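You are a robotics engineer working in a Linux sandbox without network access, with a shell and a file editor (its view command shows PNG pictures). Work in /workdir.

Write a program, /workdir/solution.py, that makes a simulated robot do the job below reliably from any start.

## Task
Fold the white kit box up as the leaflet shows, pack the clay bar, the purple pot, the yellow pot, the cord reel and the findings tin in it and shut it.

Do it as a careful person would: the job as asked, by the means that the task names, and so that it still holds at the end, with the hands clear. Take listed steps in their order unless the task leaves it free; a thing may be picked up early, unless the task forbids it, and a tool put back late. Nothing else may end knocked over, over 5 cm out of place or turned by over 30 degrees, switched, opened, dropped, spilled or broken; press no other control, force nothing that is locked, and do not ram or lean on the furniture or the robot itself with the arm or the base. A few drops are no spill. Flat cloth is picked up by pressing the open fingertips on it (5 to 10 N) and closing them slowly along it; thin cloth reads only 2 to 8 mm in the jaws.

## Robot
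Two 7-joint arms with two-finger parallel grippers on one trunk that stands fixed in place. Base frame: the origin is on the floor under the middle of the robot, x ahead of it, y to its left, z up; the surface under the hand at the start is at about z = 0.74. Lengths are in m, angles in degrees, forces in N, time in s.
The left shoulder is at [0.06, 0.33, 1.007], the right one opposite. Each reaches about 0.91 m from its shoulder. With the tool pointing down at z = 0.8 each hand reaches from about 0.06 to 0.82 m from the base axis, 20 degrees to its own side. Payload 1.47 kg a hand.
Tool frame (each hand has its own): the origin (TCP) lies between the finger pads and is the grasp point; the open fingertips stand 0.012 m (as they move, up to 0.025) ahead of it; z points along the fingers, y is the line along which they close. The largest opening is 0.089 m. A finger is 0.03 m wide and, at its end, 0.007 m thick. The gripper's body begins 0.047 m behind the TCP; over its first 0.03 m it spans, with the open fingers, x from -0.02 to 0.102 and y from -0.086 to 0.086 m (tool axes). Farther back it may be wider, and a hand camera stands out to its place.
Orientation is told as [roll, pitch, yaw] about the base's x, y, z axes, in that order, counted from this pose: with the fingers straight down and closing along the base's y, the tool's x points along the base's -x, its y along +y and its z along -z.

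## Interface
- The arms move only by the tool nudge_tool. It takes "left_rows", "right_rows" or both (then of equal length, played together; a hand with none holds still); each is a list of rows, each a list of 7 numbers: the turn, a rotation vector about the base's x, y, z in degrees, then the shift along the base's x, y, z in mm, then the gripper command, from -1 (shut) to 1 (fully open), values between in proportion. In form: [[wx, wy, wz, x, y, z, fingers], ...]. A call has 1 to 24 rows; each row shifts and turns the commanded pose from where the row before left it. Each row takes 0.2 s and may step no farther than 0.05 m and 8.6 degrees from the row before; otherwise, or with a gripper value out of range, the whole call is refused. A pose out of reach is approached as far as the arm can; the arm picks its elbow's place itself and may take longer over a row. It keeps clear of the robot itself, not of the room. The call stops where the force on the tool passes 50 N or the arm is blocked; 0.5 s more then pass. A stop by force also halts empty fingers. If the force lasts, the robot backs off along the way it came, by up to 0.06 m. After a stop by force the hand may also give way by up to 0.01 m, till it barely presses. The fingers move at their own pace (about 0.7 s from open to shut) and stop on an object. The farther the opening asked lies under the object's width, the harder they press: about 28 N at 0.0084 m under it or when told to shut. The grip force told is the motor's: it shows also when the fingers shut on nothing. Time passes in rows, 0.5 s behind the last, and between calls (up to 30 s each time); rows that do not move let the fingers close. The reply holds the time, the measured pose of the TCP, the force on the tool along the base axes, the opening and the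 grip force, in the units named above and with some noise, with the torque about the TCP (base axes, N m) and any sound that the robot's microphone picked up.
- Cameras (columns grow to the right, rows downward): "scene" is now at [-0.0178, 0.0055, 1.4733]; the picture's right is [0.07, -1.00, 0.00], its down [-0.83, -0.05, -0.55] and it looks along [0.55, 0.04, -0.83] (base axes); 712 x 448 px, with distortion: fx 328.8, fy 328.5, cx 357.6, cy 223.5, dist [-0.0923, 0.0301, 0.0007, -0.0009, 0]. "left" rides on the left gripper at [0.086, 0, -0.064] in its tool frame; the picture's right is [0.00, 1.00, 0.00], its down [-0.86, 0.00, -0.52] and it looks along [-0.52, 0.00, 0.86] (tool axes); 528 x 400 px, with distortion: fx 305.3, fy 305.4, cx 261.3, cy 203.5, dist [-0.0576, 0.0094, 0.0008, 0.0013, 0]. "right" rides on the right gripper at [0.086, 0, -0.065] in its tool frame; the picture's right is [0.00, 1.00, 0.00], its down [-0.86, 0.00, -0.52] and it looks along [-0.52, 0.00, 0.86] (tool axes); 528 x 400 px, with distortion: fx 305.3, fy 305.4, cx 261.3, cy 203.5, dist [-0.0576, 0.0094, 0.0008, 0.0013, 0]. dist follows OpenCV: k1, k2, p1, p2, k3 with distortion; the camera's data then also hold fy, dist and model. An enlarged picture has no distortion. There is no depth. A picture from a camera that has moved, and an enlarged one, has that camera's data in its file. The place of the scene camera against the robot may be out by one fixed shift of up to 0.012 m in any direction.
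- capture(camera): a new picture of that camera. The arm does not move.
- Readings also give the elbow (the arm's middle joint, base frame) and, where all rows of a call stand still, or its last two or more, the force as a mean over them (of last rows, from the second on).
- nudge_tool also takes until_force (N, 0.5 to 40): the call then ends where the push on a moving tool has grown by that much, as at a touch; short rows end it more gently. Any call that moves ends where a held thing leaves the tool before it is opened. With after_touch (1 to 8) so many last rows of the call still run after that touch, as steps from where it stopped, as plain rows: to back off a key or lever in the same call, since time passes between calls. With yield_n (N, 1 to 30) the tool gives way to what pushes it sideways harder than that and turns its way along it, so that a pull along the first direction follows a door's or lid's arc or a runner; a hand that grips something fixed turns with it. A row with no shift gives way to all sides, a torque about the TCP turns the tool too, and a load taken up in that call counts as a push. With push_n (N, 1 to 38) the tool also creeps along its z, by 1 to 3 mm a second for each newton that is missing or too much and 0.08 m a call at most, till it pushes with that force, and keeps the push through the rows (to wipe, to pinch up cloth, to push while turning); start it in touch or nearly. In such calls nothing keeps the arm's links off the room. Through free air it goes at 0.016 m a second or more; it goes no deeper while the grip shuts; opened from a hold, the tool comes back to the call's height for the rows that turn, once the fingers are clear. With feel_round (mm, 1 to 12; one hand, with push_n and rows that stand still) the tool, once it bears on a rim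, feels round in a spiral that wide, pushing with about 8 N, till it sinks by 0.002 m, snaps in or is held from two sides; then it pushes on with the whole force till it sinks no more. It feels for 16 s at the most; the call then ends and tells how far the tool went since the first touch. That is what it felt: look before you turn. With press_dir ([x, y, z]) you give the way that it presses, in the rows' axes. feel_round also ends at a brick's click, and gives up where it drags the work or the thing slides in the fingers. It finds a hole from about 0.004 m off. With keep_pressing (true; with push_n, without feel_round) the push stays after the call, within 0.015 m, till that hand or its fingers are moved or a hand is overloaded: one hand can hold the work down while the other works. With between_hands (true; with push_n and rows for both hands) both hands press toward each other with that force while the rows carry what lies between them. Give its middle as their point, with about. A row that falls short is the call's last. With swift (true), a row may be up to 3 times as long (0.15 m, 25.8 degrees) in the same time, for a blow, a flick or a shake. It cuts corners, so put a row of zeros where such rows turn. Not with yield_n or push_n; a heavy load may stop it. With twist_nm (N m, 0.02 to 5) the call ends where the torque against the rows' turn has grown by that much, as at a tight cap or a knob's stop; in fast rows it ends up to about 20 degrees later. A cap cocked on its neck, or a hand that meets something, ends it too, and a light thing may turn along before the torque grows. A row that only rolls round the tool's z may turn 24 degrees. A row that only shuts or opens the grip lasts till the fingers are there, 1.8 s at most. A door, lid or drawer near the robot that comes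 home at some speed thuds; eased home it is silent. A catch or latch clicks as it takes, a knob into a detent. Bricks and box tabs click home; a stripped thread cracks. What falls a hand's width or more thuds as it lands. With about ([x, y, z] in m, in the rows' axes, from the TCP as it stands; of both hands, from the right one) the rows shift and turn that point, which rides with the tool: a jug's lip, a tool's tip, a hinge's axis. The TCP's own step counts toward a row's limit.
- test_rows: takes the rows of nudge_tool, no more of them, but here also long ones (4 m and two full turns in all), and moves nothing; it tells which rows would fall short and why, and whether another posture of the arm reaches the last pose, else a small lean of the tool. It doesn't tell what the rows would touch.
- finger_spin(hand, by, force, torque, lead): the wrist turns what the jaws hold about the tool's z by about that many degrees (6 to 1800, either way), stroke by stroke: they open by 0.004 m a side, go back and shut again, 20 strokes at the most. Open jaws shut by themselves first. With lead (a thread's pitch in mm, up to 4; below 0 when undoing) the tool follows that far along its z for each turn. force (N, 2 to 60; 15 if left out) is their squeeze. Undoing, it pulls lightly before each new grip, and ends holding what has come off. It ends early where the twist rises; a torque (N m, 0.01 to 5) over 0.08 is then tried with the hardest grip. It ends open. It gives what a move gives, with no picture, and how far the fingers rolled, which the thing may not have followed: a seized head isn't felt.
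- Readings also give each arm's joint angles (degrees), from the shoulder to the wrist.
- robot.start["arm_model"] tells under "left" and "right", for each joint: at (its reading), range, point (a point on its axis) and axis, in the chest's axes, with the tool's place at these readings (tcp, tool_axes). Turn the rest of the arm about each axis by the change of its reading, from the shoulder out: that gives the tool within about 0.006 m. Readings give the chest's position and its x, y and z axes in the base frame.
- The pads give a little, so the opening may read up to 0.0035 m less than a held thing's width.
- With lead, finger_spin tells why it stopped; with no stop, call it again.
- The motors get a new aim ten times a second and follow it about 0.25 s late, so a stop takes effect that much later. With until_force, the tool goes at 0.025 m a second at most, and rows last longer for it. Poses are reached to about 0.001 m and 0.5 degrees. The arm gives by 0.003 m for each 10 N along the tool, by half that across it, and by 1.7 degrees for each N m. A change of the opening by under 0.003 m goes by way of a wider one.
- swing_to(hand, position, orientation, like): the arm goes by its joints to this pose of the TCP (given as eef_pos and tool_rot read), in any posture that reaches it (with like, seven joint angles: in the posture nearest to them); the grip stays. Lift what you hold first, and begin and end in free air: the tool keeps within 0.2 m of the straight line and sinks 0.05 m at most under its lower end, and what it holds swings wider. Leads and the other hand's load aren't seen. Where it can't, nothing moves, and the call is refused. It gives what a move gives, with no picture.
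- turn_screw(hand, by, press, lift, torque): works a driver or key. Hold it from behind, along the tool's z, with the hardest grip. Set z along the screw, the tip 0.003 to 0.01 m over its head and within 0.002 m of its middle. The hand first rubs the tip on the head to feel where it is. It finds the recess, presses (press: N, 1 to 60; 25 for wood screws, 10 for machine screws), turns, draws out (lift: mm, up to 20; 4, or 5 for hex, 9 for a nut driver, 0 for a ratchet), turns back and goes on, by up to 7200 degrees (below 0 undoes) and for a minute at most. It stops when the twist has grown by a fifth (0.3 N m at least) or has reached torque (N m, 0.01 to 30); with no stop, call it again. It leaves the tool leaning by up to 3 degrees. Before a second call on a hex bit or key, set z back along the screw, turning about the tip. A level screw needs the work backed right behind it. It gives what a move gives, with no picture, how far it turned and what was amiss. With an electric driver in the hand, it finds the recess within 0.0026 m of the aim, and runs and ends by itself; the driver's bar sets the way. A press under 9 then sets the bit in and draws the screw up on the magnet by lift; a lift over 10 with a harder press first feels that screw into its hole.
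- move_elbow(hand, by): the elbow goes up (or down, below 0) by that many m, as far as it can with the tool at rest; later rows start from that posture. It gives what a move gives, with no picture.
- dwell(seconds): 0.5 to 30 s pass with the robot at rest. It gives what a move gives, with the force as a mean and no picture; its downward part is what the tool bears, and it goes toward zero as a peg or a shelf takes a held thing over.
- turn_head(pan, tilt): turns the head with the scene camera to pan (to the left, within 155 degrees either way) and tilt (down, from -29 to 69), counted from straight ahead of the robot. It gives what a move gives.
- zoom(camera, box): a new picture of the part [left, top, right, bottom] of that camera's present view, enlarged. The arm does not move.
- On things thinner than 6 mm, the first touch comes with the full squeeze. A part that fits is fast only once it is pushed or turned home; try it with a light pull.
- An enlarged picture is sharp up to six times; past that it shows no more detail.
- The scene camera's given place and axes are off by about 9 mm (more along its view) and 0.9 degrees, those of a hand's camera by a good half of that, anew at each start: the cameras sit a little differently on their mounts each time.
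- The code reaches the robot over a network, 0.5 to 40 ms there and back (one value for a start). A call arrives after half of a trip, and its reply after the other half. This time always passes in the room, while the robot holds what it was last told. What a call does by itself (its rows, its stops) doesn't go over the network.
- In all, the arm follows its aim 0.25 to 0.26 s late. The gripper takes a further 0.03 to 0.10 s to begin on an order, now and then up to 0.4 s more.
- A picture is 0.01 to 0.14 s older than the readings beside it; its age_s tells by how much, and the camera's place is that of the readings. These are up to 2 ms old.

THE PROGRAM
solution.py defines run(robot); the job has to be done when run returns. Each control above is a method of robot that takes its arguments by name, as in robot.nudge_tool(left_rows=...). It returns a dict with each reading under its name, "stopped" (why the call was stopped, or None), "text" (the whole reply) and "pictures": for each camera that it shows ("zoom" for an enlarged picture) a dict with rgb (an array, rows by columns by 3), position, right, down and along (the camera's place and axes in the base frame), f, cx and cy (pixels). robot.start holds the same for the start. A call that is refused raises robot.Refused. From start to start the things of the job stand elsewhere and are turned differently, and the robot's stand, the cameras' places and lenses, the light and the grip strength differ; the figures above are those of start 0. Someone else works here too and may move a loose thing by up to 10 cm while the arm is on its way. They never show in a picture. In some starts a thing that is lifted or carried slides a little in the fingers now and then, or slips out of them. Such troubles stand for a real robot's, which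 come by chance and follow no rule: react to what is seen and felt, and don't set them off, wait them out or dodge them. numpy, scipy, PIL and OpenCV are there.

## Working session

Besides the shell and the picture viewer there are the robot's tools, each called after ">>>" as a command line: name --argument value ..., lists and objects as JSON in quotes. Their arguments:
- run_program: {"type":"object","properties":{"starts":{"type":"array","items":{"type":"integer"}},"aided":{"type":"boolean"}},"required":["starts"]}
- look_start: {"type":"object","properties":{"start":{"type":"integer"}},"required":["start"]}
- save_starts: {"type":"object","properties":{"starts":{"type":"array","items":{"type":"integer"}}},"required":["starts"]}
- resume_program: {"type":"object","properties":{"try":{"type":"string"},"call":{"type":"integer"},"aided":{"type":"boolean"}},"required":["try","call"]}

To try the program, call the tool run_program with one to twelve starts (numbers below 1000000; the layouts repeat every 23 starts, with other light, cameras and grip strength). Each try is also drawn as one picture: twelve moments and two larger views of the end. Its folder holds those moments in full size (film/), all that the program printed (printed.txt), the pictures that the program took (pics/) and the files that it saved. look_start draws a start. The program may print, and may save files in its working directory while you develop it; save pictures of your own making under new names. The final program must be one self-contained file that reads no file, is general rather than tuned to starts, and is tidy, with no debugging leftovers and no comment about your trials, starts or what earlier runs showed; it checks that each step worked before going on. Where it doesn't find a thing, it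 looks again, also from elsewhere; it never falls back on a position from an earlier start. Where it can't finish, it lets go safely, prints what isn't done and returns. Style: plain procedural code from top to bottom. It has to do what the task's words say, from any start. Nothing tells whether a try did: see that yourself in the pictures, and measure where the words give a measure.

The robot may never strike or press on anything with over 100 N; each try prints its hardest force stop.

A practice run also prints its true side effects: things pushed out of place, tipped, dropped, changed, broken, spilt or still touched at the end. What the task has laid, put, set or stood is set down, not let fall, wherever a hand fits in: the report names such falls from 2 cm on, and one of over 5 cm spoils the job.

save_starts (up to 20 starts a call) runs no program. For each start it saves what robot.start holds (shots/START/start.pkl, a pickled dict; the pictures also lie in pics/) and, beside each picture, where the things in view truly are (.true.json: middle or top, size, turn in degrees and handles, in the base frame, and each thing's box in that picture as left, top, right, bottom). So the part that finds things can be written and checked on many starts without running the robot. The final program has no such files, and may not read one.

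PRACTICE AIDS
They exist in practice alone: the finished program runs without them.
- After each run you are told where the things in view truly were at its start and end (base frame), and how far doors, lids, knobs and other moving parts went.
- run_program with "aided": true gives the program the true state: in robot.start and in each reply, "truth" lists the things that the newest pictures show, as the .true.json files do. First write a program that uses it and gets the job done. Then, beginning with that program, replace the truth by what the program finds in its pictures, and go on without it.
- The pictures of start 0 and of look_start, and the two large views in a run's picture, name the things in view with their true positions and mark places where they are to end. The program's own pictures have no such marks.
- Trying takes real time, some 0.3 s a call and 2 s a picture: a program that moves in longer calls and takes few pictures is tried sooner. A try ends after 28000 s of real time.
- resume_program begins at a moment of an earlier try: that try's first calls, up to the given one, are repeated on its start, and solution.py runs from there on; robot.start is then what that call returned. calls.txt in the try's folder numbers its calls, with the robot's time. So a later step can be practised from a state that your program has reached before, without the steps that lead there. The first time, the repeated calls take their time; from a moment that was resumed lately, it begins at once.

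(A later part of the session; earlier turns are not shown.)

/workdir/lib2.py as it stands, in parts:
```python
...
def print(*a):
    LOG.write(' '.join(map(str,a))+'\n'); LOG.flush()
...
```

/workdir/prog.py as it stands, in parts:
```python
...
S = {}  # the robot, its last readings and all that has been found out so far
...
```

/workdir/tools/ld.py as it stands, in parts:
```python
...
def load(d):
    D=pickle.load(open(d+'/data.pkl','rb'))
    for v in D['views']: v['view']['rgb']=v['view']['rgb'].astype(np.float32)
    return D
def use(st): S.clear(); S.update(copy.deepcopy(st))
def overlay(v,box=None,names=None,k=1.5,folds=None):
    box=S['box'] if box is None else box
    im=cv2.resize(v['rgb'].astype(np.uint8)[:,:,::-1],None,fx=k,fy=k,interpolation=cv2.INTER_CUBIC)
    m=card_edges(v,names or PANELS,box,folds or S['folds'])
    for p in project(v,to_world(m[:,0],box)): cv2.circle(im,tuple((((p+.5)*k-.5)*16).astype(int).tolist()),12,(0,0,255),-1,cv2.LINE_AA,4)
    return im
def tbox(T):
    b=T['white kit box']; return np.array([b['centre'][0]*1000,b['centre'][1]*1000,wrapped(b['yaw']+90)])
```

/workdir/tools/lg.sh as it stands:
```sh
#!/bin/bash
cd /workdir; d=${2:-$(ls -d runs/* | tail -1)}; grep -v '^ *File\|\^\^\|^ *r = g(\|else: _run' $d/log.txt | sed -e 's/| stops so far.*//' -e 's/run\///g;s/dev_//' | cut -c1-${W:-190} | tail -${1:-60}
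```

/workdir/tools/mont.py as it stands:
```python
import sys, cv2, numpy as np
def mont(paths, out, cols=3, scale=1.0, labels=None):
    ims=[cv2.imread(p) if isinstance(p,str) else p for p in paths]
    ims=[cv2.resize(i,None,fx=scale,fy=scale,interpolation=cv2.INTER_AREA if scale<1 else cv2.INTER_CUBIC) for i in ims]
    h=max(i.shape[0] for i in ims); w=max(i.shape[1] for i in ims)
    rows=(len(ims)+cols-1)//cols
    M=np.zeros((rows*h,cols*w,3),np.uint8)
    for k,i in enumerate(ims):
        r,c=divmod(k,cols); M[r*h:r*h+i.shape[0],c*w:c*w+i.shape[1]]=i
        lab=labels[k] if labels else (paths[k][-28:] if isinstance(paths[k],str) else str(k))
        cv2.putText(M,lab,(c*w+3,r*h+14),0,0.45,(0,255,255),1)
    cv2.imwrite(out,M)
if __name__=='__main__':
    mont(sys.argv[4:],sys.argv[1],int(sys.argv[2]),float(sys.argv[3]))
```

>>> resume_program --try "059_start1" --call 200 --aided true

```text
start 1: the program ran to its end; ended at 582 s after 73 calls; force stops 0; side effects: none; picture: runs/060_start1/film.png
truly, at the start (base frame, m): white kit box middle [0.452, 0.022, 0.741], turned -93.0 degrees; clay bar middle [0.616, -0.189, 0.751], turned 156.0 degrees; white kit box inside top [0.453, 0.022, 0.743], turned -93.0 degrees; purple pot middle [0.814, -0.069, 0.752], turned 102.0 degrees; yellow pot middle [0.819, -0.151, 0.752], turned -52.0 degrees; cord reel middle [0.519, -0.214, 0.752], turned 44.0 degrees; findings tin middle [0.431, -0.196, 0.75], turned 174.0 degrees; white kit box left side middle [0.457, 0.136, 0.741], turned to 0.0 degrees (shut 90.0, open 0.0); white kit box left front ear middle [0.355, 0.141, 0.741], turned to -0.0 degrees (shut 90.0, open 0.0); white kit box left back ear middle [0.558, 0.13, 0.741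], turned to 0.0 degrees (shut 90.0, open 0.0); white kit box front wall middle [0.35, 0.027, 0.741], turned to -0.0 degrees (shut 90.0, open 0.0); white kit box back wall middle [0.553, 0.017, 0.741], turned to -0.0 degrees (shut 90.0, open 0.0); white kit box wall top middle [0.323, 0.029, 0.741], turned to -0.0 degrees (shut 90.0, open 0.0); white kit box inner wall middle [0.295, 0.03, 0.741], turned to 0.0 degrees (shut 90.0, open 0.0); white kit box right side middle [0.446, -0.091, 0.741], turned to 0.0 degrees (shut 90.0, open 0.0); leaflet middle [0.61, -0.359, 0.873], turned -180.0 degrees
truly, at the end (base frame, m): white kit box middle [0.416, -0.017, 0.741], turned -79.0 degrees; clay bar middle [0.616, -0.189, 0.751], turned 156.0 degrees; white kit box inside top [0.417, -0.017, 0.743], turned -79.0 degrees; purple pot middle [0.814, -0.069, 0.752], turned 102.0 degrees; yellow pot middle [0.819, -0.151, 0.752], turned -52.0 degrees; cord reel middle [0.519, -0.214, 0.752], turned 44.0 degrees; findings tin middle [0.431, -0.196, 0.75], turned 174.0 degrees; white kit box left lid wing middle [0.565, 0.096, 0.827], turned to 94.9 degrees (shut 90.0, open 0.0); white kit box left side middle [0.399, 0.071, 0.766], turned to 89.0 degrees (shut 90.0, open 0.0); white kit box right side middle [0.433, -0.105, 0.766], turned to 89.0 degrees (shut 90.0, open 0.0); white kit box left back ear middle [0.477, 0.058, 0.766], turned to 87.1 degrees (shut 90.0, open 0.0); white kit box right front ear middle [0.355, -0.09, 0.767], turned to 89.6 degrees (shut 90.0, open 0.0); white kit box left front ear middle [0.332, 0.028, 0.767], turned to 89.6 degrees (shut 90.0, open 0.0); white kit box wall top middle [0.344, -0.031, 0.791], turned to 87.1 degrees (shut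 90.0, open 0.0); white kit box right back ear middle [0.501, -0.064, 0.766], turned to 86.0 degrees (shut 90.0, open 0.0); leaflet middle [0.61, -0.359, 0.873], turned -180.0 degrees
truly, parts that move: white kit box left side turns from 90 (shut) to 0 (open) degrees: 0 at the start, 0 to 92 on the way, 89 at the end; white kit box left front ear turns from 90 (shut) to 0 (open) degrees: -0 at the start, -0 to 90.2 on the way, 89.6 at the end; white kit box left back ear turns from 90 (shut) to 0 (open) degrees: 0 at the start, 0 to 92.9 on the way, 87.1 at the end; white kit box front wall turns from 90 (shut) to 0 (open) degrees: -0 at the start, -0 to 90.6 on the way, 89.4 at the end; white kit box back wall turns from 90 (shut) to 0 (open) degrees: -0 at the start, -0.2 to 34.8 on the way, 34.8 at the end; white kit box wall top turns from 90 (shut) to 0 (open) degrees: -0 at the start, -0 to 88.9 on the way, 87.1 at the end; white kit box inner wall turns from 90 (shut) to 0 (open) degrees: 0 at the start, 0 to 110.1 on the way, 92 at the end; white kit box right side turns from 90 (shut) to 0 (open) degrees: 0 at the start, 0 to 92 on the way, 89 at the end
```

```bash
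cd /workdir; W=150 tools/lg.sh 150 | grep -v 'stand_by\|touch_down\|let_go' | tail -n +8
```

```text
208 [435] <genexpr>/lift_edge/shift: L[311.4 31. 3.4] f[11.2 3.6 0.2] off[-2 -4 2 0] 
209 [436] <genexpr>/lift_edge/shift: L[311.3 31.2 4.5] f[10.9 4. 0.2] FL3 
210 [438] start_crease/<genexpr>/lift_edge: L[303.4 32.5 23.8] f[10.3 4.6 1.3] FL31 off[-3 -6 2 0] 
211 [439] start_crease/<genexpr>/lift_edge: L[286.7 30.7 38.6] f[6.8 5.2 6.5] FL63 
212 [440] <genexpr>/lift_edge/move: L[318.5 18.8 46.8] f[0.3 -0.2 0.4] FL28 
213 [445] crease_flap/push_over/move: L[252.9 26.1 15.1] f[3.8 -0.5 1.4] FL147 off[-2 -8 3 0] 
214 [451] crease_flap/push_over/pause: L[252.3 26.2 14.8] f[3.9 -0.2 2.2] R[165.8 -47.6 4.4] f[-9.7 -1.6 24.5] FL149 
215 [453] crease_flap/push_over/move: L[308.5 24.4 66.5] f[-0.6 0.1 -0.1] FL88 
 fit_box 0.82 err[-0.6 0.4 -0.4]
 measure_fold flap 85 true None
>> crease_wing right at call 219
220 [466] hold_down/travel/move: L[205.2 43.8 16.4] f[0.3 0.3 0.6] off[1 0 0 0] 
222 [471] pin/hold_down/shift: L[207.1 43.3 2.6] f[-8.7 6.2 24.8] off[3 -1 -1 0] 
 fit_box 0.83 err[-0.4 -0.5 0.6]
224 [474] lift_edge/travel/move: R[211.2 -135.7 10.7] f[-0.3 0.3 -1.1] off[1 -1 -1 0] 
225 [476] <genexpr>/lift_edge/shift: R[210.2 -136. 0.8] f[0.1 -0.2 -0.1] STOP touch
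226 [477] <genexpr>/lift_edge/shift: R[210.3 -135.9 0.4] f[-0.7 -0.4 1.7] 
227 [479] <genexpr>/lift_edge/shift: R[211.8 -130.9 0.3] f[-1.3 -13.5 3.6] 
228 [480] <genexpr>/lift_edge/shift: R[211.9 -130.8 0.3] f[-0.2 -12.9 0.5] 
229 [481] start_crease/<genexpr>/lift_edge: R[211.7 -125.3 19.9] f[-0.6 -14.4 2.2] RW30 
230 [482] start_crease/<genexpr>/lift_edge: R[212. -102.9 39. ] f[-3.1 -6.9 9.3] RW72 
231 [484] <genexpr>/lift_edge/move: R[208.1 -138.3 48.4] f[0.1 -1.2 0.5] RW33 
232 [489] crease_wing/push_over/move: R[212.4 -63.6 10.3] f[0.7 -3.1 3.3] RW164 
233 [493] crease_wing/push_over/pause: L[205.1 44.8 2.7] f[-5.4 5.6 24.8] R[212.3 -63.2 10.2] f[1.4 -2.7 2.1] 
234 [495] crease_wing/push_over/move: R[209.2 -127. 68.9] f[0.2 0.6 0.3] RW95 
 fit_box 0.80 err[-0.3 0.3 -0.3]
 measure_fold right wing 95 true None
>> crease_wing left at call 238
239 [507] hold_down/travel/move: R[203.8 -45.8 15.1] f[0.2 0.4 -0.7] 
241 [512] pin/hold_down/shift: R[207.3 -44. 2.9] f[-8.2 -3.9 23.7] off[5 1 0 0] 
 fit_box 0.73 err[-0.4 0. -0.2]
243 [515] lift_edge/travel/move: L[211. 135.5 9.9] f[0.8 0. 0.3] off[0 0 0 0] 
244 [517] <genexpr>/lift_edge/shift: L[209.9 135. 0.3] f[-0.6 0.2 0.7] STOP touch
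245 [518] <genexpr>/lift_edge/shift: L[210.1 135.4 0.3] f[-0.3 -0.3 1.8] 
246 [520] <genexpr>/lift_edge/shift: L[212.1 129.4 0.2] f[-2.9 14.2 6.9] 
247 [521] <genexpr>/lift_edge/shift: L[212.1 129.3 0.2] f[-1.8 14.2 6.3] 
248 [522] start_crease/<genexpr>/lift_edge: L[212.9 124.3 16.7] f[0.8 14.1 0.9] LW24 
249 [523] start_crease/<genexpr>/lift_edge: L[213.2 103.5 37. ] f[-1.1 9.1 9.4] LW66 off[2 -1 -1 0] 
250 [525] <genexpr>/lift_edge/move: L[207. 136.9 48. ] f[0.7 0.7 -0.8] LW30 
251 [530] crease_wing/push_over/move: L[212. 65.3 9.7] f[-0.3 3.5 3.7] LW163 off[0 1 -1 0] 
252 [534] crease_wing/push_over/pause: L[211.9 64.9 9.6] f[0.2 2.8 3. ] R[203. -45.7 2.8] f[-4.2 -5.4 23.8] 
253 [536] crease_wing/push_over/move: L[209.2 127.3 71. ] f[0.2 0.6 0.1] LW95 
 fit_box 0.78 err[0.2 0. 0.6]
 measure_fold left wing 96 true 94.9
>> raise_lid at call 257
258 [548] hold_down/travel/move: L[-33.6 29.3 14.6] f[0.2 0.1 0.3] 
260 [552] pin/hold_down/shift: L[-33.5 28.2 3. ] f[-5.2 8.2 25.6] off[1 -2 -1 0] 
 fit_box 0.84 err[-0.9 0.2 0.7]
262 [556] raise_lid/travel/move: R[211.8 -82.8 69.1] f[0.2 -1.1 -0.2] w31 off[1 0 -1 0] 
263 [557] raise_lid/move: R[204.1 -82.8 16. ] f[0.6 -0.1 0.8] w31 
264 [558] raise_lid/shift: R[203.1 -84.8 14.1] f[0.8 -2.4 0.4] w3 RW90 
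265 [563] raise_lid/move: R[97.5 -85. 125.3] f[4.1 -4. -4.3] w3 LID-13 
266 [572] raise_lid/pause: L[-33.1 28.9 2.8] f[-4.2 6.3 24.1] R[97.5 -84.9 125.3] f[4.1 -3.3 -4.5] w3 
267 [573] raise_lid/move: R[111.4 -84.5 121.8] f[-0.1 -2.1 -2.7] w3 LID1 
268 [574] raise_lid/shift: R[110.9 -82.6 125.3] f[-0.3 -0.3 0.3] w31 
269 [575] raise_lid/shift: R[100.5 -81.6 205.6] f[-0.3 0.1 0.4] w31 BW35 
 fit_box 0.73 err[-2.3 -0.5 -0.1]
 measure_fold back 42 true None
END real 157 elbow -354.4
```

```bash
cd /workdir; grep ELBOW runs/060_start1/log.txt | cut -c1-200; cat > /tmp/t.py <<'E'
exec(open('/workdir/tools/ld.py').read())
D=load('runs/060_start1'); v=D['views'][-1]; use(D['end']); print(S['folds'],S['steady'])
S['box']=tbox(v['truth'])
cv2.imwrite('view/a.png',overlay(v['view'],k=2.2))
E
python3 /tmp/t.py
```

```text
272 [582] stand_by/travel/move: R[-50.3 -209.6 170.2] f[-0.2 -0.1 0.1] ELBOW-354 J[22.8, -19.6, -6.7] 
{'floor': 0.0, 'front': 90, 'rim': 87, 'inner': 93, 'back': np.float64(42.5), 'lid': -3, 'flap': np.float64(85.0), 'left side': 89, 'left front ear': np.float64(84.5), 'left back ear': np.float64(87.5), 'left wing': np.float64(95.5), 'right side': 89, 'right front ear': np.float64(87.5), 'right back ear': np.float64(86.5), 'right wing': np.float64(95.0)} {'floor', 'left side', 'right side'}
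```

View /workdir/view/a.png

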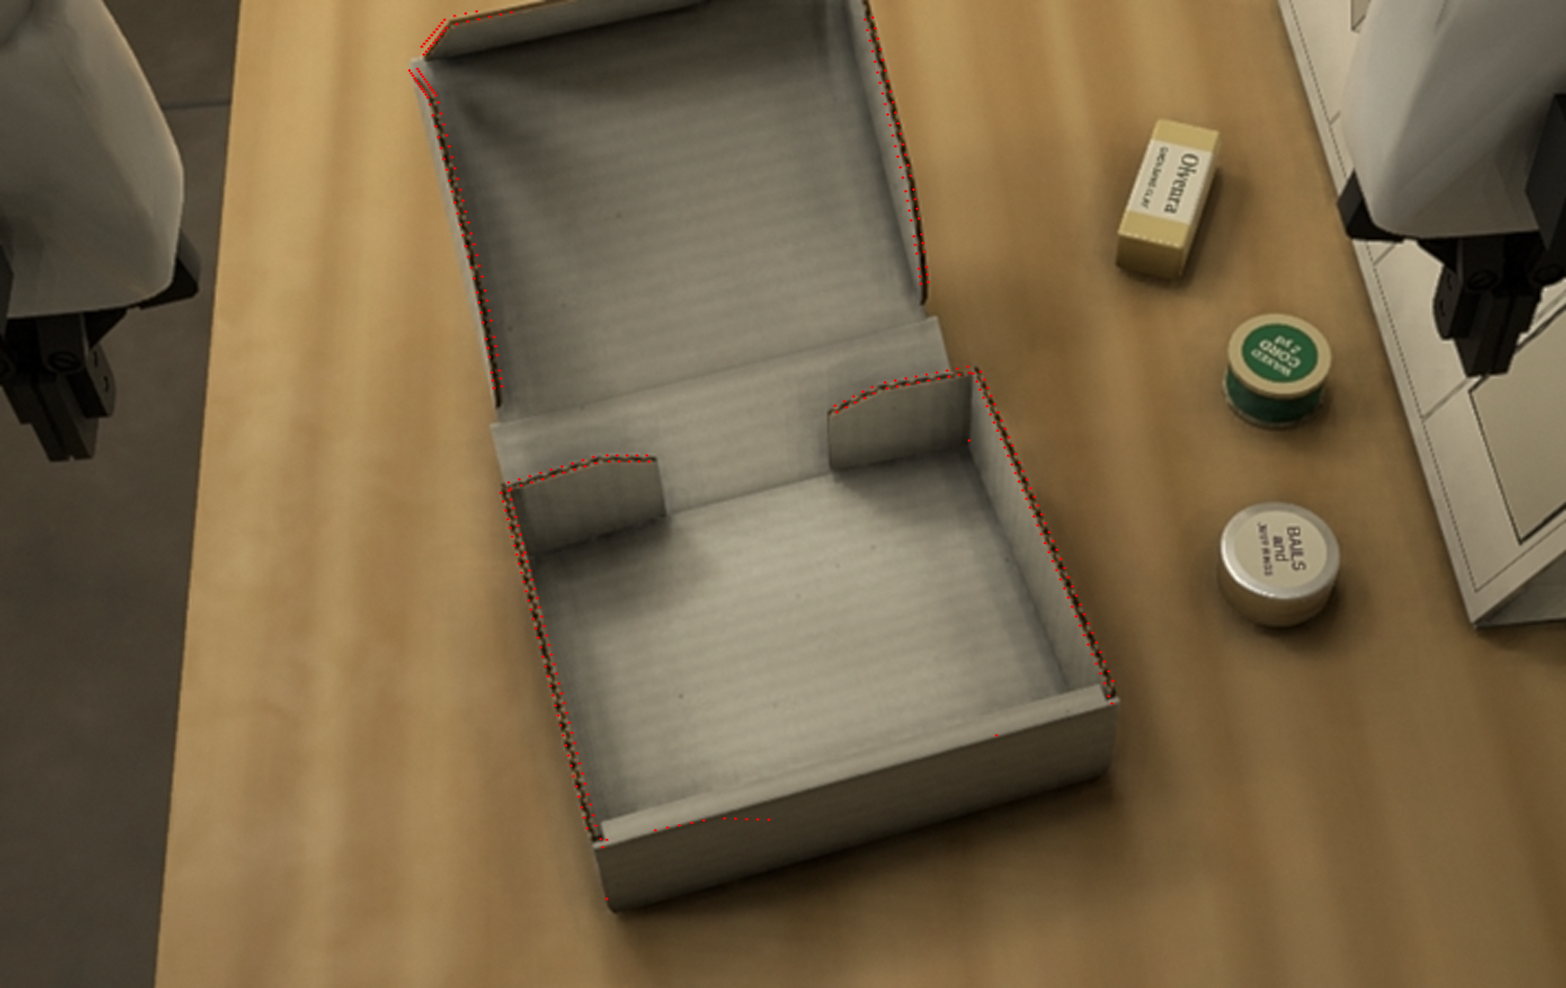

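```bash
cd /workdir; python3 - <<'E'
import json,numpy as np
for n in (0,1,7,8,9,12,20,22):
    T={}
    for cam in ('left','right','scene'):
        T.update({t['name']:t for t in json.load(open(f'shots/{n}/pics/000_{cam}.true.json'))['things']})
    print(n,[k for k in T if 'kit box' not in k],{k:v for k,v in T['leaflet'].items() if k!='box'} if 'leaflet' in T else None)
print({k:v for k,v in T['cord reel'].items()})
E
ls runs/060_start1/film; python3 tools/mont.py view/a.png 2 1.0 shots/7/pics/000_scene.png shots/20/pics/000_scene.png shots/7/pics/000_right.png shots/20/pics/000_right.png
```

```text
0 ['clay bar', 'purple pot', 'yellow pot', 'cord reel', 'findings tin', 'leaflet'] {'name': 'leaflet', 'centre': [0.58, -0.363, 0.873], 'size': [0.42, 0.193, 0.265], 'yaw': 180.0, 'tilt': 0, 'foot_top_z': [0.74, 1.005]}
1 ['clay bar', 'purple pot', 'yellow pot', 'cord reel', 'findings tin', 'leaflet'] {'name': 'leaflet', 'centre': [0.61, -0.359, 0.873], 'size': [0.42, 0.193, 0.265], 'yaw': -180.0, 'tilt': 0, 'foot_top_z': [0.74, 1.005]}
7 ['clay bar', 'purple pot', 'yellow pot', 'cord reel', 'findings tin', 'leaflet'] {'name': 'leaflet', 'centre': [0.573, -0.344, 0.873], 'size': [0.42, 0.193, 0.265], 'yaw': 179.0, 'tilt': 0, 'foot_top_z': [0.74, 1.005]}
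8 ['clay bar', 'purple pot', 'yellow pot', 'cord reel', 'findings tin', 'leaflet'] {'name': 'leaflet', 'centre': [0.608, -0.355, 0.873], 'size': [0.42, 0.193, 0.265], 'yaw': -179.0, 'tilt': 0, 'foot_top_z': [0.74, 1.005]}
9 ['clay bar', 'purple pot', 'yellow pot', 'cord reel', 'findings tin'] None
12 ['clay bar', 'purple pot', 'yellow pot', 'cord reel', 'findings tin'] None
20 ['clay bar', 'purple pot', 'yellow pot', 'cord reel', 'findings tin', 'leaflet'] {'name': 'leaflet', 'centre': [0.6, -0.347, 0.873], 'size': [0.42, 0.193, 0.265], 'yaw': -180.0, 'tilt': 0, 'foot_top_z': [0.74, 1.005]}
22 ['clay bar', 'purple pot', 'yellow pot', 'cord reel', 'findings tin', 'leaflet'] {'name': 'leaflet', 'centre': [0.543, -0.665, 0.873], 'size': [0.42, 0.193, 0.265], 'yaw': -179.0, 'tilt': 0, 'foot_top_z': [0.74, 1.005]}
{'name': 'cord reel', 'centre': [0.409, -0.516, 0.752], 'size': [0.04, 0.04, 0.024], 'yaw': -180.0, 'tilt': 0, 'foot_top_z': [0.74, 0.764], 'box': [336, 262, 350, 277]}
00_329s.png
01_346s.png
02_364s.png
03_385s.png
04_406s.png
05_431s.png
06_453s.png
07_479s.png
08_507s.png
09_534s.png
10_563s.png
11_582s.png
```

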